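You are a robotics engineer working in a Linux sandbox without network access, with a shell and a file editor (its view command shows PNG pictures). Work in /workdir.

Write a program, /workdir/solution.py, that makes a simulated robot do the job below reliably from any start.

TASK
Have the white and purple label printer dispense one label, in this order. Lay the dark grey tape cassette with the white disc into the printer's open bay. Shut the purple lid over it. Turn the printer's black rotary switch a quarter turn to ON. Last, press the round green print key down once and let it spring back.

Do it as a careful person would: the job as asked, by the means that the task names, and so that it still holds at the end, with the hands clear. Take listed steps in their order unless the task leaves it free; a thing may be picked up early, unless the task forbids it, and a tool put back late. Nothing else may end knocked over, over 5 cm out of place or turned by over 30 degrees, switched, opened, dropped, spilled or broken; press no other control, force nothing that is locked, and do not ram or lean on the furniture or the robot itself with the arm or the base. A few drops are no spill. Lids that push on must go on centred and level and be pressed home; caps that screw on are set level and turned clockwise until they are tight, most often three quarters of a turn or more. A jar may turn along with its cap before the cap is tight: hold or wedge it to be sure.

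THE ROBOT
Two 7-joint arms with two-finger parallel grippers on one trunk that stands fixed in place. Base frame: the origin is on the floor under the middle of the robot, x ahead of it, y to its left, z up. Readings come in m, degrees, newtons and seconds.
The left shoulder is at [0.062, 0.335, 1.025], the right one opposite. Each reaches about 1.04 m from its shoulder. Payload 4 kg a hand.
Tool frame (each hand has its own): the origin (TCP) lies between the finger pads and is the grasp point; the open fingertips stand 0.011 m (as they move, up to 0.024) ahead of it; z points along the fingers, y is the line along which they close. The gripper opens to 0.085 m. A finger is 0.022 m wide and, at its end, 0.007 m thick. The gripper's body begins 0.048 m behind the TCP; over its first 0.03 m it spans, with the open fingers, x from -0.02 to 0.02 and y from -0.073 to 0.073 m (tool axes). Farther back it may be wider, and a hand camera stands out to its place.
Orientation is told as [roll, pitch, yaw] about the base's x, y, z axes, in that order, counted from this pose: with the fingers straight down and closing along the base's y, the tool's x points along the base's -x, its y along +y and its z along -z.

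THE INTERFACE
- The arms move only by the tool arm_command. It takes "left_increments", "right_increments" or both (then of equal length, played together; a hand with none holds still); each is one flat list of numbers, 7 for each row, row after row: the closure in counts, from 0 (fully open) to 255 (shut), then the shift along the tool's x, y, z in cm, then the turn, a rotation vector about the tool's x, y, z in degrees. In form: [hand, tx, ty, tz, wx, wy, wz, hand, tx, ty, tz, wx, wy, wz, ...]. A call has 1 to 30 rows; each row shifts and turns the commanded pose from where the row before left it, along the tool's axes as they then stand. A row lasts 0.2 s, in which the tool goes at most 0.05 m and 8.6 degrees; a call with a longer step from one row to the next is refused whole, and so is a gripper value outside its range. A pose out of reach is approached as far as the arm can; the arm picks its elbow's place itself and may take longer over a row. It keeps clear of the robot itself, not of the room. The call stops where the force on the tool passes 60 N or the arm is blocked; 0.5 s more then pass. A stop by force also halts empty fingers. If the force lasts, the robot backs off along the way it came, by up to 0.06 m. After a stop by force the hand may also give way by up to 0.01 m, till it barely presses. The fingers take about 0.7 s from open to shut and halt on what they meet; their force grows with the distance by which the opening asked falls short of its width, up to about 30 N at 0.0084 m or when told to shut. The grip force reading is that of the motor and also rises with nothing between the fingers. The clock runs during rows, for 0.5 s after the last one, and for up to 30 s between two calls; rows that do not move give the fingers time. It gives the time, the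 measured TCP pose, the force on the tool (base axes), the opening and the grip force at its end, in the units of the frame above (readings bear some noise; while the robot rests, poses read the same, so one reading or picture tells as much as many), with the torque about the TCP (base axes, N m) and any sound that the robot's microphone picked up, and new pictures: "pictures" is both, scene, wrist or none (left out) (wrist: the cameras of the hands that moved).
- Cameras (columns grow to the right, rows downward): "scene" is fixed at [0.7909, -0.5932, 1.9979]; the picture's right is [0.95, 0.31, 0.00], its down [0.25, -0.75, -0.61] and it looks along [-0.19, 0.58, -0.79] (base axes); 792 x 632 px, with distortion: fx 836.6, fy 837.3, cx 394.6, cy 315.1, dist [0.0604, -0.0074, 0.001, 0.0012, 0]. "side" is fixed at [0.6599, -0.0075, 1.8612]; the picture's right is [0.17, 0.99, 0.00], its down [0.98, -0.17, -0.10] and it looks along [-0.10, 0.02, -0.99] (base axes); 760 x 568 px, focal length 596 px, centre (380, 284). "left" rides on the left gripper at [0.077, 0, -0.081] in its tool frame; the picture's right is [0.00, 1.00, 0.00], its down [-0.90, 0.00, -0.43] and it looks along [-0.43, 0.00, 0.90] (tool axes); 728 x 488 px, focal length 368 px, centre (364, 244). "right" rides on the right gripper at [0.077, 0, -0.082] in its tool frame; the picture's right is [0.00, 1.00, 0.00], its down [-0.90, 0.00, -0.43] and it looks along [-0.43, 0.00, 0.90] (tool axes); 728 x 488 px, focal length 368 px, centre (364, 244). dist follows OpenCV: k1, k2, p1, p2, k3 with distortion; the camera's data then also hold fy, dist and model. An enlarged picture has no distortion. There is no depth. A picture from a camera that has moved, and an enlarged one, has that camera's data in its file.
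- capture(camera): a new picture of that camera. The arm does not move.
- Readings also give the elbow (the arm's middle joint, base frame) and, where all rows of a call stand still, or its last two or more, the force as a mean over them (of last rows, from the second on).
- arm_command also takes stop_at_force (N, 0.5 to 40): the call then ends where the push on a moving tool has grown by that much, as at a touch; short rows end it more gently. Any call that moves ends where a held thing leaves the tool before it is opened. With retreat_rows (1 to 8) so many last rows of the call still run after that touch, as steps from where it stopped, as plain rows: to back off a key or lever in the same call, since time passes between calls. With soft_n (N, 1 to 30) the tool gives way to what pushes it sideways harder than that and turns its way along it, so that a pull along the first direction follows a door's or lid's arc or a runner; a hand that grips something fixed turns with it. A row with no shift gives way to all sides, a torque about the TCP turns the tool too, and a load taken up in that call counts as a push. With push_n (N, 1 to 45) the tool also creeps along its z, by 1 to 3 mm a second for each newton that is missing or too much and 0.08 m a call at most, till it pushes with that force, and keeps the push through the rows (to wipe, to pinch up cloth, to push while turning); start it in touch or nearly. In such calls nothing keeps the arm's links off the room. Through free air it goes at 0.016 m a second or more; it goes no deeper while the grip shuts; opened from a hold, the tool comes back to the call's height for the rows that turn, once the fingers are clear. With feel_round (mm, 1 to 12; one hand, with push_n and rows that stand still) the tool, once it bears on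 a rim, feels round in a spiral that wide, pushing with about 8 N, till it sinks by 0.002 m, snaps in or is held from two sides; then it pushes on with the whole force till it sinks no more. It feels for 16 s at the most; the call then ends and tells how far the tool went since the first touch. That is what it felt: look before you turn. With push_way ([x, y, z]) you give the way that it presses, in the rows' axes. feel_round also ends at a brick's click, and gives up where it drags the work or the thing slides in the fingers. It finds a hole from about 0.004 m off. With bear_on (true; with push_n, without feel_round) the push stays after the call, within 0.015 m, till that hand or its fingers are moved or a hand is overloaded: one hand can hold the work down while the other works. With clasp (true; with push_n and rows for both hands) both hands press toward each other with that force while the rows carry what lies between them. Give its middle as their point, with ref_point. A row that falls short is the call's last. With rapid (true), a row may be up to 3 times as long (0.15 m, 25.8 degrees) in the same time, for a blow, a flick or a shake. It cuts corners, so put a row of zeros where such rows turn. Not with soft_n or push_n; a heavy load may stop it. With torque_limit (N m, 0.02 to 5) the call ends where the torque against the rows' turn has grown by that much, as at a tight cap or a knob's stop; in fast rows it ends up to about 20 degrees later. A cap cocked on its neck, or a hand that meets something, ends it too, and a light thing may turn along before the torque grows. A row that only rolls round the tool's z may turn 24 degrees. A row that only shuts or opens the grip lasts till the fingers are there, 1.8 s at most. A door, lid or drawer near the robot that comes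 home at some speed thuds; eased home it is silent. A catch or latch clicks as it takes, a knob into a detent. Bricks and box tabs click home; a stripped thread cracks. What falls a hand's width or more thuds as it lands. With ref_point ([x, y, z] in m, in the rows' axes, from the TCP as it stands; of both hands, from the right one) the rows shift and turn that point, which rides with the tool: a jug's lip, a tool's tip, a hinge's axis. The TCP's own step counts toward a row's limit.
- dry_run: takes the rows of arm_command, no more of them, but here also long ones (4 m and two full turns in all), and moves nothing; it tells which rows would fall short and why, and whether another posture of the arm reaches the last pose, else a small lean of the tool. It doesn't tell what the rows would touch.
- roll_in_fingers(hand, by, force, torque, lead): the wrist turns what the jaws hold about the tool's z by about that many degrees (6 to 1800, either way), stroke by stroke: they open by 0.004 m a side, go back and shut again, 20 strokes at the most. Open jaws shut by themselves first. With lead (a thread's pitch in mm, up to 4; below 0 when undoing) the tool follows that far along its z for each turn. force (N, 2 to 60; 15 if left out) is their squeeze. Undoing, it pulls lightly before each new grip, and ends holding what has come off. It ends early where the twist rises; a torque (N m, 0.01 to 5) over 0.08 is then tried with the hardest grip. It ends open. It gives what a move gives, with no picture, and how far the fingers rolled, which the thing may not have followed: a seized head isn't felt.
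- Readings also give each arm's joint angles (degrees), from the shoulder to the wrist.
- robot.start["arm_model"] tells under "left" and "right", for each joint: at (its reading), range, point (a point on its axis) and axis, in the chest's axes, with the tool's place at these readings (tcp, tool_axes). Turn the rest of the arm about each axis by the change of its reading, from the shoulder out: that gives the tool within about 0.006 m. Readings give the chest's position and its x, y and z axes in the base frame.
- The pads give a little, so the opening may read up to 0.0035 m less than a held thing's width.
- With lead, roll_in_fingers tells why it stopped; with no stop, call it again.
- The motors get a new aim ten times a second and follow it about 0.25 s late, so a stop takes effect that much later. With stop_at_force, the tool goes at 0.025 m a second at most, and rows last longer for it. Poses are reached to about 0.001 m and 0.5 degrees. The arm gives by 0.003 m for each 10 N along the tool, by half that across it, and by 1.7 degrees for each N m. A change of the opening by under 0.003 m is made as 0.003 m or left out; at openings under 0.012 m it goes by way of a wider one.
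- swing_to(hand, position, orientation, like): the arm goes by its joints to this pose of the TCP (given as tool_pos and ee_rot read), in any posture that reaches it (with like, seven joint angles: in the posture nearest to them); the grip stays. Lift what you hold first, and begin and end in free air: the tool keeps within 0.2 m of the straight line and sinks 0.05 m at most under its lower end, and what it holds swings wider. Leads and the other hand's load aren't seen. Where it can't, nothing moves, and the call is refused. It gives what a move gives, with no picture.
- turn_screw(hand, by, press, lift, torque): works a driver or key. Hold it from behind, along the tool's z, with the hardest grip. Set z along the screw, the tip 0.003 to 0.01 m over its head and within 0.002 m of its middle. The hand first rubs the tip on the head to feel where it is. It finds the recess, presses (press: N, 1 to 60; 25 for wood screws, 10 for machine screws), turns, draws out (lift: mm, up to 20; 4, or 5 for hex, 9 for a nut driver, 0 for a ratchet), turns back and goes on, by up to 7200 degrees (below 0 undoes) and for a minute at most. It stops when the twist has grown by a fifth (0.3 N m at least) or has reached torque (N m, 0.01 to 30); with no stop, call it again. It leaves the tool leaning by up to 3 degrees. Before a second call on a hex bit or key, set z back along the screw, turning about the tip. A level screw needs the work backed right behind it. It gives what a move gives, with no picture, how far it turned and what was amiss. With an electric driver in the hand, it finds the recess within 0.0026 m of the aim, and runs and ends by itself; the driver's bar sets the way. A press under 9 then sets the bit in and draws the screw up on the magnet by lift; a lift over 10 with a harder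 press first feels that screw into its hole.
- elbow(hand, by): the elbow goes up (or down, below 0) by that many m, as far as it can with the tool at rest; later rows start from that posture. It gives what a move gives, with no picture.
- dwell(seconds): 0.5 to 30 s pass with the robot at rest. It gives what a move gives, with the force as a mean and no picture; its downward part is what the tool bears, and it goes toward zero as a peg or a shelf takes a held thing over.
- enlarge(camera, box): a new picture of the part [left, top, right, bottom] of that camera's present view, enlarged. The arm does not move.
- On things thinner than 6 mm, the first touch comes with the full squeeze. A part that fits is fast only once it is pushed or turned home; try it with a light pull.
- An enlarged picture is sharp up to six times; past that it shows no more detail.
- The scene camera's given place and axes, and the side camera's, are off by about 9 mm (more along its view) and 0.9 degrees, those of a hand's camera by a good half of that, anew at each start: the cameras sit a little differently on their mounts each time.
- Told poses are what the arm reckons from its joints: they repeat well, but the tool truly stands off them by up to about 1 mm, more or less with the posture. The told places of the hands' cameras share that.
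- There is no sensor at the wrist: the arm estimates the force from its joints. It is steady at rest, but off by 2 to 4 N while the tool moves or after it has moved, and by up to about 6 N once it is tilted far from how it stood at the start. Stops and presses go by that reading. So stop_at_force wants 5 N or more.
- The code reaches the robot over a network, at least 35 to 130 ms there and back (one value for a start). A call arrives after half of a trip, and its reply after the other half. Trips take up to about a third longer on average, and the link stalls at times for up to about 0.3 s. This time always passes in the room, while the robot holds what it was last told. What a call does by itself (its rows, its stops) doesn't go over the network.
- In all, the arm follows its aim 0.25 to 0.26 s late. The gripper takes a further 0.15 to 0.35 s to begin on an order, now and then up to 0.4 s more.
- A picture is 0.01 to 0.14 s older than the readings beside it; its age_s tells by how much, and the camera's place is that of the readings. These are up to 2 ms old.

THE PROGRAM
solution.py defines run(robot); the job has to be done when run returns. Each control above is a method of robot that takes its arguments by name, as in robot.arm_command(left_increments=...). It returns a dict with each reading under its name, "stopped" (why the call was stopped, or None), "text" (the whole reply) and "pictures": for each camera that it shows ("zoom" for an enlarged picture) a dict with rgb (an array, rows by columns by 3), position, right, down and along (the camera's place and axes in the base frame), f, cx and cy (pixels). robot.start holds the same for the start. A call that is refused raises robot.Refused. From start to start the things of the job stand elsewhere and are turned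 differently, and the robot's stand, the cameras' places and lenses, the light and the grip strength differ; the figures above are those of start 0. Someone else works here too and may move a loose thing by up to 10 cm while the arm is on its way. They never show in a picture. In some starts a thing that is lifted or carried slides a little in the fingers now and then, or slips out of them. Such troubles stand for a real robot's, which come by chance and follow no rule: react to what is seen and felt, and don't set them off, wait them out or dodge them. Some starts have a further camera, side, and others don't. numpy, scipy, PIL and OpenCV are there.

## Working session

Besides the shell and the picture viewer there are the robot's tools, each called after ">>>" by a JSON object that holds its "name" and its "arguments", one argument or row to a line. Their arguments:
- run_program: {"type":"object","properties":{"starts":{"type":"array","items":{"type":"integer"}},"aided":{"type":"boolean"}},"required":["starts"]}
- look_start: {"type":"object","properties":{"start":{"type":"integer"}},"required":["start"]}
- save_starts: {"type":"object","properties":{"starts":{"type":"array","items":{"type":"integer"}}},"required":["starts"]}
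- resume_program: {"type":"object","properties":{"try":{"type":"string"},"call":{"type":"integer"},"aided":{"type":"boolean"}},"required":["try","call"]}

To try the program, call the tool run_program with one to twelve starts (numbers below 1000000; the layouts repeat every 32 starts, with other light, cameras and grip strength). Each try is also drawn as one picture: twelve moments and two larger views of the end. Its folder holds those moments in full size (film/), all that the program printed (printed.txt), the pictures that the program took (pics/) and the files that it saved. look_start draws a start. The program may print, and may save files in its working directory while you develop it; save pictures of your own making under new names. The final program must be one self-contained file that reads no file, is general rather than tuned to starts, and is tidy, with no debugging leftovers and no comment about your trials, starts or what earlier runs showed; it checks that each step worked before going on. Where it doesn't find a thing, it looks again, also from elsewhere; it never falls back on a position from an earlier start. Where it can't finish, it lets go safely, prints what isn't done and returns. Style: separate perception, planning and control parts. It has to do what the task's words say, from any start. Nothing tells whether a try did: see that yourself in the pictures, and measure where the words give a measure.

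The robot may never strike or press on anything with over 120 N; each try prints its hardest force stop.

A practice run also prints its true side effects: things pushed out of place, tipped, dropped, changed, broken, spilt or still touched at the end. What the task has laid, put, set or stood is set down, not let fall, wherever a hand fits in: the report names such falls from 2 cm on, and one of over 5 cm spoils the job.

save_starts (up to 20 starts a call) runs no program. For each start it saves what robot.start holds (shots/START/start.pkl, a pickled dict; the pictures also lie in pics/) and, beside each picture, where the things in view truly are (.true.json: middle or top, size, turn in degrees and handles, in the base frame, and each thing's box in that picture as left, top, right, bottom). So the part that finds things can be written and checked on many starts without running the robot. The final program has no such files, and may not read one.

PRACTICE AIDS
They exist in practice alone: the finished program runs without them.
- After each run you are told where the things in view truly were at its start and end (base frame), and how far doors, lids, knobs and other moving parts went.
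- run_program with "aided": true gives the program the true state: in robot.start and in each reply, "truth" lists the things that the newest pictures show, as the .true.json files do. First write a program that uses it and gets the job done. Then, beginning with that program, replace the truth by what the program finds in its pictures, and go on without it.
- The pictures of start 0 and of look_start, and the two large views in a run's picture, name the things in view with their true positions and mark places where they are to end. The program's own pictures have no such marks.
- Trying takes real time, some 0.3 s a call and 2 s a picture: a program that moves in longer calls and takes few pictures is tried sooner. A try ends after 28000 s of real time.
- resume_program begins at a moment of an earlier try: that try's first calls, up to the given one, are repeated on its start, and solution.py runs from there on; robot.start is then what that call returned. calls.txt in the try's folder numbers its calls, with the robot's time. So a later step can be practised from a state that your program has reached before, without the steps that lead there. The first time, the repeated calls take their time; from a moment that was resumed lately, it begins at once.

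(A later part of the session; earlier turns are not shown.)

>>> {"name": "run_program", "arguments": {
  "starts": [0,1,3,7,8,12],
  "aided": true
}}

```text
start 0: the program ran to its end; ended at 122 s after 81 calls; force stops 0; side effects: tape cassette was let fall 2 cm into its place; picture: runs/020_start0/film.png
truly, at the start (base frame, m): tape cassette middle [0.502, 0.197, 0.888], turned -89.0 degrees; label printer cassette bay top [0.83, 0.11, 0.92], turned -90.0 degrees; label printer lid middle [0.887, 0.11, 0.984], turned to 110.0 degrees (shut 0.0, open 110.0); label printer switch middle [0.83, 0.025, 0.953], turned to 0.0 degrees (shut 0.0, open 90.0); label printer print key middle [0.755, 0.02, 0.921], slid to -0.0 (shut 0.0, open 0.005); spliced lead middle [0.57, -0.15, 0.885], turned 5.0 degrees; ceiling light switch middle [0.48, 0.517, 1.2], turned to 7.0 degrees (shut -7.0, open 7.0); painted finger plate middle [0.57, -0.07, 0.884], turned 0.0 degrees; hot-air stand nozzle middle [0.702, -0.33, 1.153], slid to 0.0 (shut 0.0, open 0.1)
truly, at the end (base frame, m): tape cassette middle [0.83, 0.11, 0.928], turned -86.0 degrees; label printer cassette bay top [0.83, 0.11, 0.92], turned -90.0 degrees; label printer lid middle [0.887, 0.11, 0.984], turned to 110.0 degrees (shut 0.0, open 110.0); label printer switch middle [0.83, 0.025, 0.953], turned to 0.0 degrees (shut 0.0, open 90.0); label printer print key middle [0.755, 0.02, 0.921], slid to -0.0 (shut 0.0, open 0.005); label printer middle [0.8, 0.093, 0.91], turned -90.0 degrees; hot-air stand nozzle middle [0.702, -0.33, 1.153], slid to 0.0 (shut 0.0, open 0.1); painted finger plate middle [0.57, -0.07, 0.884], turned 0.0 degrees; spliced lead middle [0.57,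 -0.15, 0.885], turned 5.0 degrees; crimps drawer middle [1.026, 0.118, 1.257], slid to 0.0 (shut 0.0, open 0.1); twelve volt bulb middle [0.6, -0.5, 0.906], turned -90.0 degrees; relays drawer middle [1.026, 0.022, 1.257], slid to -0.0 (shut 0.0, open 0.1); sleeves drawer middle [1.026, 0.214, 1.257], slid to -0.0 (shut 0.0, open 0.1); leds drawer middle [1.026, 0.118, 1.313], slid to -0.0 (shut 0.0, open 0.1); fuses two a drawer middle [1.026, 0.022, 1.313], slid to -0.0 (shut 0.0, open 0.1); six volt bulb middle [0.6, -0.55, 0.903], turned -90.0 degrees
truly, parts that move: label printer lid turns from 0 (shut) to 110 (open) degrees: 110 at the start, 110 to 110 on the way, 110 at the end; label printer switch turns from 0 (shut) to 90 (open) degrees: 0 at the start, 0 to 0 on the way, 0 at the end; label printer print key slides from 0 (shut) to 5 (open) mm: -0 at the start, -0 to -0 on the way, -0 at the end; ceiling light switch turns from -7 (shut) to 7 (open) degrees: 7 at the start, 7 to 7 on the way, 7 at the end; hot-air stand nozzle slides from 0 (shut) to 100 (open) mm: 0 at the start, 0 to 0 on the way, 0 at the end; crimps drawer slides from 0 (shut) to 100 (open) mm: 0 at the start, 0 to 0 on the way, 0 at the end; relays drawer slides from 0 (shut) to 100 (open) mm: -0 at the start, -0 to -0 on the way, -0 at the end; sleeves drawer slides from 0 (shut) to 100 (open) mm: -0 at the start, -0 to -0 on the way, -0 at the end
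dropping at 0 0.007 0
Setback: the cassette has slipped out of the fingers.
Stopped, as test over. Not done: shut the lid, turn the switch to ON, press the print key.

start 1: the program ran to its end; ended at 124 s after 84 calls; force stops 0; side effects: none; picture: runs/020_start1/film.png
truly, at the start (base frame, m): tape cassette middle [0.565, -0.046, 0.888], turned -120.0 degrees; label printer cassette bay top [0.83, 0.06, 0.92], turned -90.0 degrees; label printer lid middle [0.887, 0.06, 0.984], turned to 110.0 degrees (shut 0.0, open 110.0); label printer switch middle [0.83, -0.025, 0.953], turned to 0.0 degrees (shut 0.0, open 90.0); label printer print key middle [0.755, -0.03, 0.921], slid to -0.0 (shut 0.0, open 0.005); ceiling light switch middle [0.48, 0.467, 1.2], turned to 7.0 degrees (shut -7.0, open 7.0); painted finger plate middle [0.57, -0.12, 0.884], turned 0.0 degrees; spliced lead middle [0.57, -0.2, 0.885], turned 5.0 degrees; hot-air stand nozzle middle [0.702, -0.38, 1.153], slid to 0.0 (shut 0.0, open 0.1)
truly, at the end (base frame, m): tape cassette middle [0.83, 0.06, 0.928], turned -93.0 degrees; label printer cassette bay top [0.83, 0.06, 0.92], turned -90.0 degrees; label printer lid middle [0.887, 0.06, 0.984], turned to 110.0 degrees (shut 0.0, open 110.0); label printer switch middle [0.83, -0.025, 0.953], turned to 0.0 degrees (shut 0.0, open 90.0); label printer print key middle [0.755, -0.03, 0.921], slid to -0.0 (shut 0.0, open 0.005); label printer middle [0.8, 0.043, 0.91], turned -90.0 degrees; hot-air stand nozzle middle [0.702, -0.38, 1.153], slid to 0.0 (shut 0.0, open 0.1); painted finger plate middle [0.57, -0.12, 0.884], turned 0.0 degrees; spliced lead middle [0.57, -0.2, 0.885], turned 5.0 degrees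; crimps drawer middle [1.026, 0.068, 1.257], slid to 0.0 (shut 0.0, open 0.1); sleeves drawer middle [1.026, 0.164, 1.257], slid to -0.0 (shut 0.0, open 0.1); twelve volt bulb middle [0.6, -0.55, 0.906], turned -90.0 degrees; electric bench wire drawer middle [0.688, -0.04, 0.738], slid to 0.0 (shut 0.0, open 0.351); six volt bulb middle [0.6, -0.6, 0.903], turned -90.0 degrees; label printer cord middle [1.017, -0.051, 0.907]; hot-air stand dial middle [0.777, -0.416, 0.928], turned to 0.0 degrees (shut 0.0, open 120.0)
truly, parts that move: label printer lid turns from 0 (shut) to 110 (open) degrees: 110 at the start, 110 to 110 on the way, 110 at the end; label printer switch turns from 0 (shut) to 90 (open) degrees: 0 at the start, 0 to 0 on the way, 0 at the end; label printer print key slides from 0 (shut) to 5 (open) mm: -0 at the start, -0 to -0 on the way, -0 at the end; ceiling light switch turns from -7 (shut) to 7 (open) degrees: 7 at the start, 7 to 7 on the way, 7 at the end; hot-air stand nozzle slides from 0 (shut) to 100 (open) mm: 0 at the start, 0 to 0 on the way, 0 at the end; hot-air stand dial turns from 0 (shut) to 120 (open) degrees: 0 at the start, 0 to 0 on the way, 0 at the end; crimps drawer slides from 0 (shut) to 100 (open) mm: 0 at the start, 0 to 0 on the way, 0 at the end; sleeves drawer slides from 0 (shut) to 100 (open) mm: -0 at the start, -0 to -0 on the way, -0 at the end
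dropping at 0 -0.007 0
Setback: the cassette has slipped out of the fingers.
Stopped, as test over. Not done: shut the lid, turn the switch to ON, press the print key.

start 3: the program ran to its end; ended at 142 s after 92 calls; force stops 0; side effects: none; picture: runs/020_start3/film.png
truly, at the start (base frame, m): tape cassette middle [0.576, 0.101, 0.888], turned -174.0 degrees; label printer cassette bay top [0.83, 0.06, 0.92], turned -90.0 degrees; label printer lid middle [0.887, 0.06, 0.984], turned to 110.0 degrees (shut 0.0, open 110.0); label printer switch middle [0.83, -0.025, 0.953], turned to 0.0 degrees (shut 0.0, open 90.0); label printer print key middle [0.755, -0.03, 0.921], slid to -0.0 (shut 0.0, open 0.005); ceiling light switch middle [0.48, 0.467, 1.2], turned to 7.0 degrees (shut -7.0, open 7.0); painted finger plate middle [0.57, -0.12, 0.884], turned 0.0 degrees; spliced lead middle [0.57, -0.2, 0.885], turned 5.0 degrees; hot-air stand nozzle middle [0.702, -0.38, 1.153], slid to 0.0 (shut 0.0, open 0.1)
truly, at the end (base frame, m): tape cassette middle [0.83, 0.06, 0.928], turned 179.0 degrees; label printer cassette bay top [0.83, 0.06, 0.92], turned -90.0 degrees; label printer lid middle [0.887, 0.06, 0.984], turned to 110.0 degrees (shut 0.0, open 110.0); label printer switch middle [0.83, -0.025, 0.953], turned to 0.0 degrees (shut 0.0, open 90.0); label printer print key middle [0.755, -0.03, 0.921], slid to -0.0 (shut 0.0, open 0.005); label printer middle [0.8, 0.042, 0.91], turned -90.0 degrees; hot-air stand nozzle middle [0.702, -0.38, 1.153], slid to 0.0 (shut 0.0, open 0.1); painted finger plate middle [0.57, -0.12, 0.884], turned 0.0 degrees; spliced lead middle [0.57, -0.2, 0.885], turned 5.0 degrees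; relays drawer middle [1.026, -0.028, 1.257], slid to -0.0 (shut 0.0, open 0.1); twelve volt bulb middle [0.6, -0.55, 0.906], turned -90.0 degrees; fuses two a drawer middle [1.026, -0.028, 1.313], slid to -0.0 (shut 0.0, open 0.1); electric bench wire drawer middle [0.688, -0.04, 0.738], slid to 0.0 (shut 0.0, open 0.351); switches drawer middle [1.026, -0.124, 1.257], slid to 0.0 (shut 0.0, open 0.1); six volt bulb middle [0.6, -0.6, 0.903], turned -90.0 degrees; one k drawer middle [1.026, -0.028, 1.369], slid to 0.0 (shut 0.0, open 0.1)
truly, parts that move: label printer lid turns from 0 (shut) to 110 (open) degrees: 110 at the start, 110 to 110 on the way, 110 at the end; label printer switch turns from 0 (shut) to 90 (open) degrees: 0 at the start, 0 to 0 on the way, 0 at the end; label printer print key slides from 0 (shut) to 5 (open) mm: -0 at the start, -0 to -0 on the way, -0 at the end; ceiling light switch turns from -7 (shut) to 7 (open) degrees: 7 at the start, 7 to 7 on the way, 7 at the end; hot-air stand nozzle slides from 0 (shut) to 100 (open) mm: 0 at the start, 0 to 0 on the way, 0 at the end; hot-air stand dial turns from 0 (shut) to 120 (open) degrees: 0 at the start, 0 to 0 on the way, 0 at the end; relays drawer slides from 0 (shut) to 100 (open) mm: -0 at the start, -0 to -0 on the way, -0 at the end; fuses two a drawer slides from 0 (shut) to 100 (open) mm: -0 at the start, -0 to -0 on the way, -0 at the end
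dropping at 0.005 0.006 4
Setback: the cassette has slipped out of the fingers.
Stopped, as test over. Not done: shut the lid, turn the switch to ON, press the print key.

start 7: the program ran to its end; ended at 120 s after 81 calls; force stops 0; side effects: none; picture: runs/020_start7/film.png
truly, at the start (base frame, m): tape cassette middle [0.568, -0.074, 0.888], turned 39.0 degrees; label printer cassette bay top [0.83, 0.01, 0.92], turned -90.0 degrees; label printer lid middle [0.887, 0.01, 0.984], turned to 110.0 degrees (shut 0.0, open 110.0); label printer switch middle [0.83, -0.075, 0.953], turned to 0.0 degrees (shut 0.0, open 90.0); label printer print key middle [0.755, -0.08, 0.921], slid to -0.0 (shut 0.0, open 0.005); ceiling light switch middle [0.48, 0.417, 1.2], turned to 7.0 degrees (shut -7.0, open 7.0); painted finger plate middle [0.57, -0.17, 0.884], turned 0.0 degrees; spliced lead middle [0.57, -0.25, 0.885], turned 5.0 degrees
truly, at the end (base frame, m): tape cassette middle [0.83, 0.01, 0.928], turned 90.0 degrees; label printer cassette bay top [0.83, 0.01, 0.92], turned -90.0 degrees; label printer lid middle [0.887, 0.01, 0.984], turned to 110.0 degrees (shut 0.0, open 110.0); label printer switch middle [0.83, -0.075, 0.953], turned to 0.0 degrees (shut 0.0, open 90.0); label printer print key middle [0.755, -0.08, 0.921], slid to -0.0 (shut 0.0, open 0.005); label printer middle [0.8, -0.007, 0.91], turned -90.0 degrees; painted finger plate middle [0.57, -0.17, 0.884], turned 0.0 degrees; hot-air stand nozzle middle [0.702, -0.43, 1.153], slid to 0.0 (shut 0.0, open 0.1); spliced lead middle [0.57, -0.25, 0.885], turned 5.0 degrees; crimps drawer middle [1.026, 0.018, 1.257], slid to 0.0 (shut 0.0, open 0.1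); parts packet middle [0.999, -0.057, 1.308], turned -91.0 degrees; relays drawer middle [1.026, -0.078, 1.257], slid to -0.0 (shut 0.0, open 0.1); fuses two a drawer middle [1.026, -0.078, 1.313], slid to -0.0 (shut 0.0, open 0.1); electric bench wire drawer middle [0.688, -0.09, 0.738], slid to 0.0 (shut 0.0, open 0.351); switches drawer middle [1.026, -0.174, 1.257], slid to 0.0 (shut 0.0, open 0.1); one k drawer middle [1.026, -0.078, 1.369], slid to 0.0 (shut 0.0, open 0.1)
truly, parts that move: label printer lid turns from 0 (shut) to 110 (open) degrees: 110 at the start, 110 to 110 on the way, 110 at the end; label printer switch turns from 0 (shut) to 90 (open) degrees: 0 at the start, 0 to 0 on the way, 0 at the end; label printer print key slides from 0 (shut) to 5 (open) mm: -0 at the start, -0 to -0 on the way, -0 at the end; ceiling light switch turns from -7 (shut) to 7 (open) degrees: 7 at the start, 7 to 7 on the way, 7 at the end; hot-air stand nozzle slides from 0 (shut) to 100 (open) mm: 0 at the start, 0 to 0 on the way, 0 at the end; crimps drawer slides from 0 (shut) to 100 (open) mm: 0 at the start, 0 to 0 on the way, 0 at the end; relays drawer slides from 0 (shut) to 100 (open) mm: -0 at the start, -0 to -0 on the way, -0 at the end; fuses two a drawer slides from 0 (shut) to 100 (open) mm: -0 at the start, -0 to -0 on the way, -0 at the end
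dropping at -0.006 -0.009 -5
Setback: the cassette has slipped out of the fingers.
Stopped, as test over. Not done: shut the lid, turn the switch to ON, press the print key.

start 8: the program ran to its end; ended at 142 s after 93 calls; force stops 0; side effects: none; picture: runs/020_start8/film.png
truly, at the start (base frame, m): tape cassette middle [0.643, 0.113, 0.888], turned -100.0 degrees; label printer cassette bay top [0.83, 0.06, 0.92], turned -90.0 degrees; label printer lid middle [0.887, 0.06, 0.984], turned to 110.0 degrees (shut 0.0, open 110.0); label printer switch middle [0.83, -0.025, 0.953], turned to 0.0 degrees (shut 0.0, open 90.0); label printer print key middle [0.755, -0.03, 0.921], slid to -0.0 (shut 0.0, open 0.005); ceiling light switch middle [0.48, 0.467, 1.2], turned to 7.0 degrees (shut -7.0, open 7.0); painted finger plate middle [0.57, -0.12, 0.884], turned 0.0 degrees; spliced lead middle [0.57, -0.2, 0.885], turned 5.0 degrees; hot-air stand nozzle middle [0.702, -0.38, 1.153], slid to 0.0 (shut 0.0, open 0.1)
truly, at the end (base frame, m): tape cassette middle [0.83, 0.06, 0.928], turned -88.0 degrees; label printer cassette bay top [0.83, 0.06, 0.92], turned -90.0 degrees; label printer lid middle [0.887, 0.06, 0.984], turned to 110.0 degrees (shut 0.0, open 110.0); label printer switch middle [0.83, -0.025, 0.953], turned to 0.0 degrees (shut 0.0, open 90.0); label printer print key middle [0.755, -0.03, 0.921], slid to -0.0 (shut 0.0, open 0.005); label printer middle [0.8, 0.043, 0.91], turned -90.0 degrees; hot-air stand nozzle middle [0.702, -0.38, 1.153], slid to 0.0 (shut 0.0, open 0.1); painted finger plate middle [0.57, -0.12, 0.884], turned 0.0 degrees; spliced lead middle [0.57, -0.2, 0.885], turned 5.0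 degrees; crimps drawer middle [1.026, 0.068, 1.257], slid to 0.0 (shut 0.0, open 0.1); relays drawer middle [1.026, -0.028, 1.257], slid to -0.0 (shut 0.0, open 0.1); sleeves drawer middle [1.026, 0.164, 1.257], slid to -0.0 (shut 0.0, open 0.1); leds drawer middle [1.026, 0.068, 1.313], slid to -0.0 (shut 0.0, open 0.1); twelve volt bulb middle [0.6, -0.55, 0.906], turned -90.0 degrees; fuses two a drawer middle [1.026, -0.028, 1.313], slid to -0.0 (shut 0.0, open 0.1); electric bench wire drawer middle [0.688, -0.04, 0.738], slid to 0.0 (shut 0.0, open 0.351)
truly, parts that move: label printer lid turns from 0 (shut) to 110 (open) degrees: 110 at the start, 110 to 110 on the way, 110 at the end; label printer switch turns from 0 (shut) to 90 (open) degrees: 0 at the start, 0 to 0 on the way, 0 at the end; label printer print key slides from 0 (shut) to 5 (open) mm: -0 at the start, -0 to -0 on the way, -0 at the end; ceiling light switch turns from -7 (shut) to 7 (open) degrees: 7 at the start, 7 to 7 on the way, 7 at the end; hot-air stand nozzle slides from 0 (shut) to 100 (open) mm: 0 at the start, 0 to 0 on the way, 0 at the end; crimps drawer slides from 0 (shut) to 100 (open) mm: 0 at the start, 0 to 0 on the way, 0 at the end; relays drawer slides from 0 (shut) to 100 (open) mm: -0 at the start, -0 to -0 on the way, -0 at the end; sleeves drawer slides from 0 (shut) to 100 (open) mm: -0 at the start, -0 to -0 on the way, -0 at the end
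Setback: the cassette isn't where it was.
dropping at -0.02 0.012 0
Setback: the cassette has slipped out of the fingers.
Setback: the fingers missed the cassette's top.
Stopped, as test over. Not done: shut the lid, turn the switch to ON, press the print key.

start 12: the program ran to its end; ended at 138 s after 93 calls; force stops 0; side effects: none; picture: runs/020_start12/film.png
truly, at the start (base frame, m): tape cassette middle [0.667, 0.134, 0.888], turned 92.0 degrees; label printer cassette bay top [0.83, 0.06, 0.92], turned -90.0 degrees; label printer lid middle [0.887, 0.06, 0.984], turned to 110.0 degrees (shut 0.0, open 110.0); label printer switch middle [0.83, -0.025, 0.953], turned to 0.0 degrees (shut 0.0, open 90.0); label printer print key middle [0.755, -0.03, 0.921], slid to -0.0 (shut 0.0, open 0.005); ceiling light switch middle [0.48, 0.467, 1.2], turned to 7.0 degrees (shut -7.0, open 7.0); painted finger plate middle [0.57, -0.12, 0.884], turned 0.0 degrees; spliced lead middle [0.57, -0.2, 0.885], turned 5.0 degrees; hot-air stand nozzle middle [0.702, -0.38, 1.153], slid to 0.0 (shut 0.0, open 0.1)
truly, at the end (base frame, m): tape cassette middle [0.83, 0.06, 0.928], turned 90.0 degrees; label printer cassette bay top [0.83, 0.06, 0.92], turned -90.0 degrees; label printer lid middle [0.887, 0.06, 0.984], turned to 110.0 degrees (shut 0.0, open 110.0); label printer switch middle [0.83, -0.025, 0.953], turned to 0.0 degrees (shut 0.0, open 90.0); label printer print key middle [0.755, -0.03, 0.921], slid to -0.0 (shut 0.0, open 0.005); label printer middle [0.8, 0.042, 0.91], turned -90.0 degrees; hot-air stand nozzle middle [0.702, -0.38, 1.153], slid to 0.0 (shut 0.0, open 0.1); painted finger plate middle [0.57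, -0.12, 0.884], turned 0.0 degrees; spliced lead middle [0.57, -0.2, 0.885], turned 5.0 degrees; twelve volt bulb middle [0.6, -0.55, 0.906], turned -90.0 degrees; electric bench wire drawer middle [0.688, -0.04, 0.738], slid to 0.0 (shut 0.0, open 0.351); switches drawer middle [1.026, -0.124, 1.257], slid to 0.0 (shut 0.0, open 0.1); label printer cord middle [1.017, -0.051, 0.907]; six volt bulb middle [0.6, -0.6, 0.903], turned -90.0 degrees; ceiling light switch middle [0.48, 0.467, 1.2], turned to 7.0 degrees (shut -7.0, open 7.0)
truly, parts that move: label printer lid turns from 0 (shut) to 110 (open) degrees: 110 at the start, 110 to 110 on the way, 110 at the end; label printer switch turns from 0 (shut) to 90 (open) degrees: 0 at the start, 0 to 0 on the way, 0 at the end; label printer print key slides from 0 (shut) to 5 (open) mm: -0 at the start, -0 to -0 on the way, -0 at the end; ceiling light switch turns from -7 (shut) to 7 (open) degrees: 7 at the start, 7 to 7 on the way, 7 at the end; hot-air stand nozzle slides from 0 (shut) to 100 (open) mm: 0 at the start, 0 to 0 on the way, 0 at the end; switches drawer slides from 0 (shut) to 100 (open) mm: 0 at the start, 0 to 0 on the way, 0 at the end; electric bench wire drawer slides from 0 (shut) to 351 (open) mm: 0 at the start, 0 to 0 on the way, 0 at the end; electric bench tape drawer slides from 0 (shut) to 351 (open) mm: 0 at the start, 0 to 0 on the way, 0 at the end
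dropping at 0 0 12
Setback: the cassette has slipped out of the fingers.
Stopped, as test over. Not done: shut the lid, turn the switch to ON, press the print key.
```

```bash
cd /workdir && ls && cat build.sh && wc -l src/*.py && ls dev
```

```text
build.sh
dev
pics
runs
shots
solution.py
src
start0
tools_truth.py
v
#!/bin/bash
cd /workdir
cat src/*.py > solution.py
if [ "$1" = dev ]; then [ -n "$2" ] && cat dev/exp_$2.py >> solution.py; cat dev/trace.py >> solution.py; fi
python3 -m pyflakes solution.py 2>/dev/null; python3 -c "import ast;ast.parse(open('solution.py').read())"; awk 'length>120{print FILENAME": "FNR" too long"}' src/*.py; wc -l solution.py
   12 src/00_head.py
   69 src/10_geometry.py
   53 src/20_outline.py
  108 src/25_things.py
  120 src/30_view.py
  144 src/35_find.py
  209 src/50_plan.py
  153 src/70_arm.py
  327 src/80_job.py
 1195 total
_t.py
acc.py
ba0.py
cas1.py
cas2.py
common.py
data.py
e1.py
e2.py
e3.py
e4.py
e5.py
e6.py
e7.py
e8.py
exp_drag.py
exp_drop.py
fit2.pkl
fit2.py
fit3.py
fit4.py
fitmodel.py
hv.py
knob1.py
last.sh
lib.py
m1.npy
marg.py
mont.py
mounts0.pkl
mounts1.pkl
ov.py
ovh.py
pl.py
s1.py
sum.py
t1.py
t2.py
t3.py
t4.py
t5.py
t6.py
t7.py
t8.py
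trace.py
```

```bash
cd /workdir && ./build.sh && sed -n 1,420p solution.py
```

```text
1195 solution.py
"""Makes the label printer dispense one label: cassette in, lid shut, switch on, print key."""

from contextlib import suppress
from dataclasses import dataclass
from functools import lru_cache
from itertools import combinations, islice, product

import cv2
import numpy as np
from scipy.ndimage import map_coordinates
from scipy.spatial.transform import Rotation

# ------------------------------------------------------------------ geometry

UP = np.array([0.0, 0.0, 1.0])


def turn(axis, degrees):
    return Rotation.from_euler(axis, degrees, degrees=True).as_matrix()


def unit(vectors):
    return vectors / np.linalg.norm(vectors, axis=-1, keepdims=True)


def wrap(angle, period=360.0):
    return (angle + period / 2) % period - period / 2


def heading(azimuth):
    return np.array([np.cos(np.radians(azimuth)), np.sin(np.radians(azimuth)), 0.0])


class Pose:
    """A frame: its origin p and its axes, the columns of R."""

    def __init__(self, p=(0.0, 0.0, 0.0), R=np.eye(3)):
        self.p, self.R = np.array(p, float), np.array(R, float)

    def __matmul__(self, other):
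        return Pose(self.at(other.p), self.R @ other.R)

    def at(self, points):
        return np.asarray(points) @ self.R.T + self.p

    def local(self, points):
        return (np.asarray(points) - self.p) @ self.R

    def inverse(self):
        return Pose(-self.p @ self.R, self.R.T)

    def shifted(self, shift):
        return Pose(self.p + shift, self.R)

    def raised(self, height):
        return self.shifted(height * UP)

    def nudged(self, twist):
        """Shifted and turned along its own axes (m, rad)."""
        return self @ Pose(twist[:3], Rotation.from_rotvec(twist[3:]).as_matrix())

    def angle_to(self, other):
        return np.degrees(Rotation.from_matrix(self.R.T @ other.R).magnitude())

    def distance_to(self, other):
        return np.linalg.norm(self.p - other.p)

    @property
    def yaw(self):
        return np.degrees(np.arctan2(self.R[1, 0], self.R[0, 0]))

    @property
    def slope(self):
        return np.degrees(np.arccos(np.clip(self.R[2, 2], -1, 1)))


def lean(azimuth, tilt, roll=0.0):
    """Tool axes with the camera on top and the fingers tilted from straight down toward azimuth."""
    return turn("z", azimuth) @ turn("y", -tilt) @ np.diag([1.0, -1.0, -1.0]) @ turn("z", roll)


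BRIGHT, DARK, PURPLE, NOT_PURPLE = range(4)


@dataclass
class Outline:
    """Points along a thing's edges, counterclockwise as seen from above.

    shade tells how the inside looks against the outside. Where an edge tops an upright wall of
    some depth, the wall's foot bounds the thing when that side is in sight.
    """

    points: np.ndarray
    tangents: np.ndarray
    shade: np.ndarray
    depth: np.ndarray

    def __add__(self, other):
        return Outline(*(np.concatenate(pair) for pair in zip(vars(self).values(), vars(other).values())))

    def __getitem__(self, chosen):
        return Outline(*(field[chosen] for field in vars(self).values()))


def line(start, end, shade, depth=0.0, count=14):
    tangents = np.tile(unit(np.subtract(end, start)), (count, 1))
    return Outline(np.linspace(start, end, count + 2)[1:-1], tangents, np.full(count, shade), np.full(count, depth))


def loop(corners, shade, depth=0.0, count=14):
    sides = [line(a, b, shade, depth, count) for a, b in zip(corners, np.roll(corners, -1, axis=0))]
    return sum(sides[1:], sides[0])


def rectangle(xs, ys, z):
    return np.array([(xs[0], ys[0], z), (xs[1], ys[0], z), (xs[1], ys[1], z), (xs[0], ys[1], z)])


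def circle(centre, radius, count=24):
    return centre + radius * np.array([heading(azimuth) for azimuth in np.arange(count) * 360 / count])


@dataclass
class Pattern:
    """Points of a thing where a picture should show some quality (marked) and where not (plain)."""

    marked: np.ndarray
    plain: np.ndarray


def grid(xs, ys, zs):
    return np.stack(np.meshgrid(xs, ys, zs), axis=-1).reshape(-1, 3).astype(float)


# -------------------------------------------------------- shapes of the things

# The printer's frame: origin in the middle of the bay's rim, x toward the lid's hinge, z up.
TABLE_LEVEL = -0.06
DECK_LEVEL = -0.025
BAY_FLOOR = -0.02
PRINTER_FRONT = -0.105
PRINTER_MIDDLE = np.array([-0.025, -0.035, 0.0])
HINGE = np.array([0.041, 0.0, 0.002])
LID_LENGTH = 0.088
LID_OPEN = 110.0
LID_CATCH = np.array([-0.04, 0.0, 0.0046])
SHUT_LID = grid(np.linspace(-0.041, 0.03, 6), np.linspace(-0.034, 0.034, 6), [LID_CATCH[2]])
SWITCH_PIVOT = np.array([0.0, -0.085, 0.0])
SWITCH_SKIRT = 0.009
SWITCH_TOP = 0.0285
SWITCH_ON = -45.0
KEY_TOP = np.array([-0.075, -0.09, -0.013])
KEY_RADIUS = 0.0102
KEY_TRAVEL = 0.005
LAMP = np.array([-0.0746, -0.0548, -0.022])
TRAY = grid(np.linspace(-0.06, 0.016, 12), np.linspace(0.056, 0.082, 6), [-0.037])

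# Boxes (low corner, high corner): body, tray, bay, switch block, switch, key.
PRINTER_BOXES = np.array([
    [(-0.105, -0.125, -0.06), (0.045, 0.047, -0.025)],
    [(-0.075, 0.045, -0.06), (0.03, 0.09, -0.037)],
    [(-0.04, -0.04, -0.06), (0.043, 0.04, 0.0)],
    [(-0.042, -0.125, -0.06), (0.042, -0.045, 0.001)],
    [(-0.014, -0.099, 0.0), (0.014, -0.071, 0.03)],
    [(-0.09, -0.105, -0.06), (-0.06, -0.075, -0.012)],
])
OPEN_PRINTER_BOXES = np.vstack([PRINTER_BOXES, [[(0.039, -0.04, 0.0), (0.075, 0.04, 0.09)]]])

PRINTER_OUTLINE = (
    loop(rectangle((-0.0277, 0.0269), (-0.1119, -0.0571), 0.0009), NOT_PURPLE)
    + line((0.0406, -0.12, -0.0015), (0.0406, -0.055, -0.0015), PURPLE)
    + line((-0.035, -0.1213, -0.0015), (0.035, -0.1213, -0.0015), PURPLE, depth=0.016)
    + line((0.0267, 0.065, -0.037), (0.0267, 0.085, -0.037), PURPLE, count=6)
    + line((0.02, 0.0857, -0.037), (-0.068, 0.0857, -0.037), PURPLE)
    + loop(circle((-0.0748, -0.0897, -0.0129), KEY_RADIUS), NOT_PURPLE, count=1)
    + loop(circle((-0.0748, -0.0897, -0.0215), 0.0147), DARK, depth=0.0027, count=1))
OPEN_PRINTER_OUTLINE = (
    PRINTER_OUTLINE
    + loop(circle(LAMP, 0.0049, 12), DARK, depth=0.002, count=1)
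    + line((0.0386, -0.038, -0.0002), (0.0386, 0.038, -0.0002), BRIGHT)
    + line((0.03, 0.0384, -0.0002), (-0.038, 0.0384, -0.0002), BRIGHT)
    + line((-0.038, -0.0397, -0.0002), (0.038, -0.0397, -0.0002), BRIGHT)
    + line((-0.0345, 0.032, -0.0002), (-0.0345, -0.032, -0.0002), DARK))
PRINTER_PATTERN = Pattern(
    marked=np.vstack([loop(rectangle((-0.035, 0.034), (-0.117, -0.051), 0), PURPLE, count=3).points,
                      grid([-0.05, -0.02, 0.01], [0.065, 0.078], [-0.037])]),
    plain=np.vstack([grid([-0.016, 0.016], [-0.101, -0.069], [0]),
                     grid([-0.095, -0.065], [-0.115, -0.06, -0.02, 0.025], [-0.025]),
                     grid([-0.02, 0.02], [-0.14, 0.11], [-0.02]), grid([0.055], [-0.11, -0.08], [0])]))
SWITCH_PATTERN = Pattern(marked=grid([0.005, 0.0065, 0.008, 0.0095], [0], [SWITCH_TOP]),
                         plain=grid([-0.004, 0.001, 0.005, 0.008], [-0.003, 0.003], [SWITCH_TOP]))

# The cassette's frame: origin in its middle, z toward the side with the disc.
CASSETTE_WIDTH = 0.062
CASSETTE_HEIGHT = 0.016
CASSETTE_BODY = grid([-0.031, 0.031], [-0.031, 0.031], [-0.008, 0.008])
DISC_CENTRE = np.array([0.008, 0.006, 0.006])
DISC_RADIUS = 0.0182
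CASSETTE_OUTLINE = (loop(circle(DISC_CENTRE, DISC_RADIUS, 14), BRIGHT, count=2)
                    + loop(rectangle((-0.0252, 0.0091), (-0.0271, -0.0149), 0.0061), BRIGHT, count=7))
CASSETTE_PATTERN = Pattern(
    marked=np.vstack([circle(DISC_CENTRE, 0.014, 6),
                      grid(np.linspace(-0.023, 0.007, 7), [-0.0255, -0.0165], [0.006])]),
    plain=np.vstack([grid([-0.024, -0.016], [-0.009, 0.001, 0.011, 0.022], [0.006]),
                     grid([0.014, 0.023], [-0.024, -0.016], [0.006]), grid([-0.008, 0.025], [0.025], [0.006])]))

# The hand, in the tool frame.
FULL_OPENING = 0.085
PAD_HALF_WIDTH = 0.011
WRIST_BEHIND = 0.3095
HAND_BODY = [grid([-0.06, 0.0], [-0.04, 0.04], [-0.125, -0.09]), grid([0.0, 0.1], [-0.045, 0.045], [-0.165, -0.08]),
             np.vstack([circle((0, 0, z), 0.047, 8) for z in (-0.085, -0.2)])]


def closure_for(opening):
    return round(np.interp(opening, [0, 0.013, 0.045, 0.0625, 0.0745, FULL_OPENING], [255, 215, 120, 70, 32, 0]))


def fingertip(opening):
    """How far the fingertips stand ahead of the TCP."""
    return np.interp(opening, [0, 0.013, 0.04, 0.0625, FULL_OPENING], [0.0241, 0.0246, 0.0228, 0.0183, 0.0111])


def low_corner(opening):
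    """Midway between the fingertips' lower corners, which lead a leaning hand."""
    return np.array([-PAD_HALF_WIDTH, 0.0, fingertip(opening)])


def finger_parts(opening):
    """The corner points of the fingers' convex parts."""
    y, z = opening / 2, fingertip(opening)
    pad = [(y, z), (y + 0.008, z), (y + 0.014, z - 0.018), (y + 0.028, z - 0.05), (y, z - 0.06)]
    links = [(y - 0.004, z - 0.045), (y + 0.028, z - 0.045), (max(0.062, y + 0.031), -0.065), (0.06, -0.09),
             (0.02, -0.09)]
    return [np.array([(x, side * y, z) for x in (-half, half) for y, z in profile])
            for side in (-1, 1) for half, profile in ((PAD_HALF_WIDTH, pad), (0.02, links))]


def lid_point(angle, radius):
    return HINGE + radius * np.array([-np.cos(np.radians(angle)), 0.0, np.sin(np.radians(angle))])


# ---------------------------------------------------------------- perception


class View:
    """A picture in linear light and without distortion, with the camera that took it."""

    def __init__(self, picture, mount=Pose()):
        rgb = (np.asarray(picture["rgb"], np.float32) / 255) ** 2.2
        self.focal = np.array([picture["f"], picture.get("fy", picture["f"])])
        self.centre = np.array([picture["cx"], picture["cy"]])
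        if picture.get("dist") is not None:
            matrix = np.vstack([np.column_stack([np.diag(self.focal), self.centre]), UP])
            rgb = cv2.undistort(rgb, matrix, np.asarray(picture["dist"], float))
        axes = np.column_stack([picture["right"], picture["down"], picture["along"]])
        self.told = Pose(picture["position"], Rotation.from_matrix(axes).as_matrix())
        self.mount = mount
        red, green, blue = cv2.split(cv2.GaussianBlur(rgb, (0, 0), 0.7))
        self.grey = (red + green + blue) / 3
        self.purple = (red + blue) / 2 - green
        self.purpleness = np.clip((np.minimum(red, blue) - green) / (self.grey + 0.003) / 0.3, 0, 1)
        self.greenness = (green - np.maximum(red, blue)) / (self.grey + 0.003)
        self.hidden = np.zeros(self.grey.shape, np.uint8)

    @property
    def camera(self):
        return self.told @ self.mount

    def project(self, points, camera=None):
        local = (camera or self.camera).local(points)
        return local[..., :2] / np.maximum(local[..., 2:], 1e-3) * self.focal + self.centre

    def ray(self, pixel):
        """The line of sight through a pixel, one metre deep."""
        return self.camera.R @ np.append((pixel - self.centre) / self.focal, 1.0)

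    def hide(self, points, margin=5):
        """Marks what lies behind the hull of these points."""
        hull = cv2.convexHull(np.clip(self.project(points), -5000, 5000).astype(np.int32))
        cv2.fillConvexPoly(self.hidden, hull, 1)
        cv2.polylines(self.hidden, [hull], True, 1, 2 * margin)

    def sample(self, image, pixels):
        """The image's values at these pixels; NaN outside of it and where it is hidden."""
        coordinates = np.moveaxis(pixels[..., ::-1], -1, 0)
        values = map_coordinates(image, coordinates, order=1, cval=np.nan, prefilter=False)
        return np.where(map_coordinates(self.hidden, coordinates, order=0), np.nan, values)

    def silhouette(self, outline, pose):
        """The outline's points as they bound the thing from here, and its outward normals in the picture."""
        wall_in_sight = np.cross(outline.tangents, pose.local(self.camera.p) - outline.points)[:, 2] < 0
        points = outline.points - np.outer(outline.depth * wall_in_sight, UP)
        along = unit(self.project(pose.at(points + 1e-4 * outline.tangents)) - self.project(pose.at(points)))
        return points, np.column_stack([-along[:, 1], along[:, 0]])

    def match(self, outline, pose, reach):
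        """Seeks each edge within reach pixels: gives points, normals, pixels found and the number in view."""
        points, normals = self.silhouette(outline, pose)
        pixels = self.project(pose.at(points))
        offsets = np.arange(-reach - 1.5, reach + 1.6, 0.5)
        probes = pixels[:, None] + offsets[:, None] * normals[:, None]
        grey = self.sample(self.grey, probes)
        by_colour = outline.shade[:, None] >= PURPLE
        profile = np.where(by_colour, 2.5 * self.sample(self.purple, probes), grey)
        profile *= np.where(outline.shade % 2, -1, 1)[:, None]
        drop = np.nan_to_num(profile[:, :-4] - profile[:, 4:])
        offsets = offsets[2:-2]
        best = 1 + np.argmax((drop * (1 - 0.5 * (offsets / reach) ** 2))[:, 1:-1], axis=1)
        rows = np.arange(len(best))
        best = np.clip(best + np.argmax([drop[rows, best + k] for k in (-1, 0, 1)], axis=0) - 1, 1, len(offsets) - 2)
        before, peak, after = (drop[rows, best + k] for k in (-1, 0, 1))
        in_view = np.isfinite(grey[:, len(offsets) // 2 + np.array([-2, 6])]).all(axis=1)
        least_drop = 0.003 + 0.15 * np.nan_to_num(grey[rows, best + 2])
        found = in_view & (peak >= np.maximum(before, after)) & (peak > least_drop)
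        shift = offsets[best] + 0.25 * (after - before) / np.maximum(2 * peak - before - after, 1e-6)
        return points[found], normals[found], (pixels + shift[:, None] * normals)[found], in_view.sum()


@dataclass
class Fit:
    pose: Pose
    mount: Pose
    share: float
    count: int


def fit_outline(views, outline, guess, spread, reaches, mount_spread=None):
    """Moves a thing, and with mount_spread the camera on its mount too, till its outline meets the edges seen.

    The spreads tell how far each of the six coordinates is likely to be off (m, rad). The fit's share
    is the part of the outline that was met in the worst of the views.
    """
    sigma = np.concatenate([spread, np.zeros(6) if mount_spread is None else mount_spread])
    basis = np.diag(sigma)[:, sigma > 0]
    first_mount = views[0].mount
    x = np.zeros(basis.shape[1])

    def place(values):
        twists = basis @ values
        return guess.nudged(twists[:6]), first_mount.nudged(twists[6:])

    def misses(values):
        pose, mount = place(values)
        return [np.sum((view.project(pose.at(points), view.told @ mount) - pixels) * normals, axis=1)
                for view, (points, normals, pixels, _) in zip(views, matches)]

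    for reach in reaches:
        pose, mount = place(x)
        for view in views:
            view.mount = mount
        matches = [view.match(outline, pose, reach) for view in views]
        for tolerance in (0.6, 0.3, 0.2, 0.2):
            miss = np.concatenate(misses(x))
            slopes = np.array([np.concatenate(misses(x + step)) - miss for step in 1e-3 * np.eye(len(x))]) / 1e-3
            weighted = slopes / (1 + (miss / (tolerance * reach)) ** 2) / (0.3 * reach) ** 2
            x = x - np.linalg.solve(weighted @ slopes.T + np.eye(len(x)), weighted @ miss + x)
    met = [np.sum(np.abs(miss) < 0.6 * reaches[-1]) for miss in misses(x)]
    share = min(count / max(match[3], 1) for count, match in zip(met, matches))
    return Fit(*place(x), share, min(met))


def pattern_scores(view, quality, pattern, origins, turns):
    """How well the pattern fits (1 at best) for each origin and turn; quality is an image from 0 to 1."""
    def mean(points):
        placed = origins[:, None, None] + np.einsum("tij,nj->tni", turns, points)
        return np.nan_to_num(view.sample(quality, view.project(placed)) - 0.5).mean(axis=-1)

    return mean(pattern.marked) - mean(pattern.plain)


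def best_placement(view, quality, pattern, anchor, pixel, depths, turns):
    """The best score and pose of a thing whose anchor point is seen at this pixel."""
    origins = view.camera.p + np.outer(depths, view.ray(pixel))
    scores = pattern_scores(view, quality, Pattern(pattern.marked - anchor, pattern.plain - anchor), origins, turns)
    i, k = np.unravel_index(np.argmax(scores), scores.shape)
    return scores[i, k], Pose(origins[i] - turns[k] @ anchor, turns[k])


def round_spots(view, image, levels, least_fill):
    """Centre and long diameter of each oval that stands out of the image at one of these levels."""
    spots = []
    for level in levels:
        mask = ((image > level) & (view.hidden == 0)).astype(np.uint8)
        for contour in cv2.findContours(mask, cv2.RETR_LIST, cv2.CHAIN_APPROX_NONE)[0]:
            hull = cv2.convexHull(contour)
            if not 16 <= len(contour) <= 600 or len(hull) < 5:
                continue
            centre, axes, _ = cv2.fitEllipse(hull if len(contour) > 60 else contour)
            fill = -cv2.contourArea(contour, oriented=True) / (np.pi / 4 * axes[0] * axes[1] + 1)
            known = any(np.hypot(*(spot - centre)) < 0.2 * size < 0.25 * max(axes) for spot, size in spots)
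            if least_fill < fill < 1.1 and min(axes) > 0.45 * max(axes) and not known:
                spots.append((np.array(centre), max(axes) + 1))
    return spots


LEVEL_TURNS = turn("z", np.arange(0, 360, 4)[:, None])
SLOPES = [np.eye(3)] + [turn("z", way) @ turn("y", slope) @ turn("z", -way)
                        for slope in (22, 42) for way in range(0, 360, 45)]


def track_printer(views, guess, outline, height_spread=0.0, mount_spread=None):
    """Fits the printer's outline near a guess: the purple edges first, as they can't be mistaken."""
    spread = [0.02, 0.02, height_spread, 0, 0, 0.1]
    scale = views[0].focal[0] / views[0].camera.distance_to(guess)
    reaches = np.maximum(scale * np.array([0.012, 0.006, 0.003]), 2.5)
    rough = fit_outline(views, outline[outline.shade >= PURPLE], guess, spread, reaches, mount_spread)
    fit = fit_outline(views, outline, rough.pose, spread, (4, 2.5), mount_spread)
    return fit if fit.share > 0.6 and fit.count >= 45 else None


def printer_stands_at(view, pose, outline):
    """Whether those of the printer's edges that are in view lie within a few millimetres of this place."""
    scale = view.focal[0] / view.camera.distance_to(pose)
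    reaches = np.maximum(scale * np.array([0.004, 0.002]), 4)
    fit = fit_outline([view], outline, pose, [0.003, 0.003, 0.001, 0, 0, 0.02], reaches)
    return fit.share > 0.6 and fit.pose.distance_to(pose) < 0.006


def find_printer(view, outline):
```

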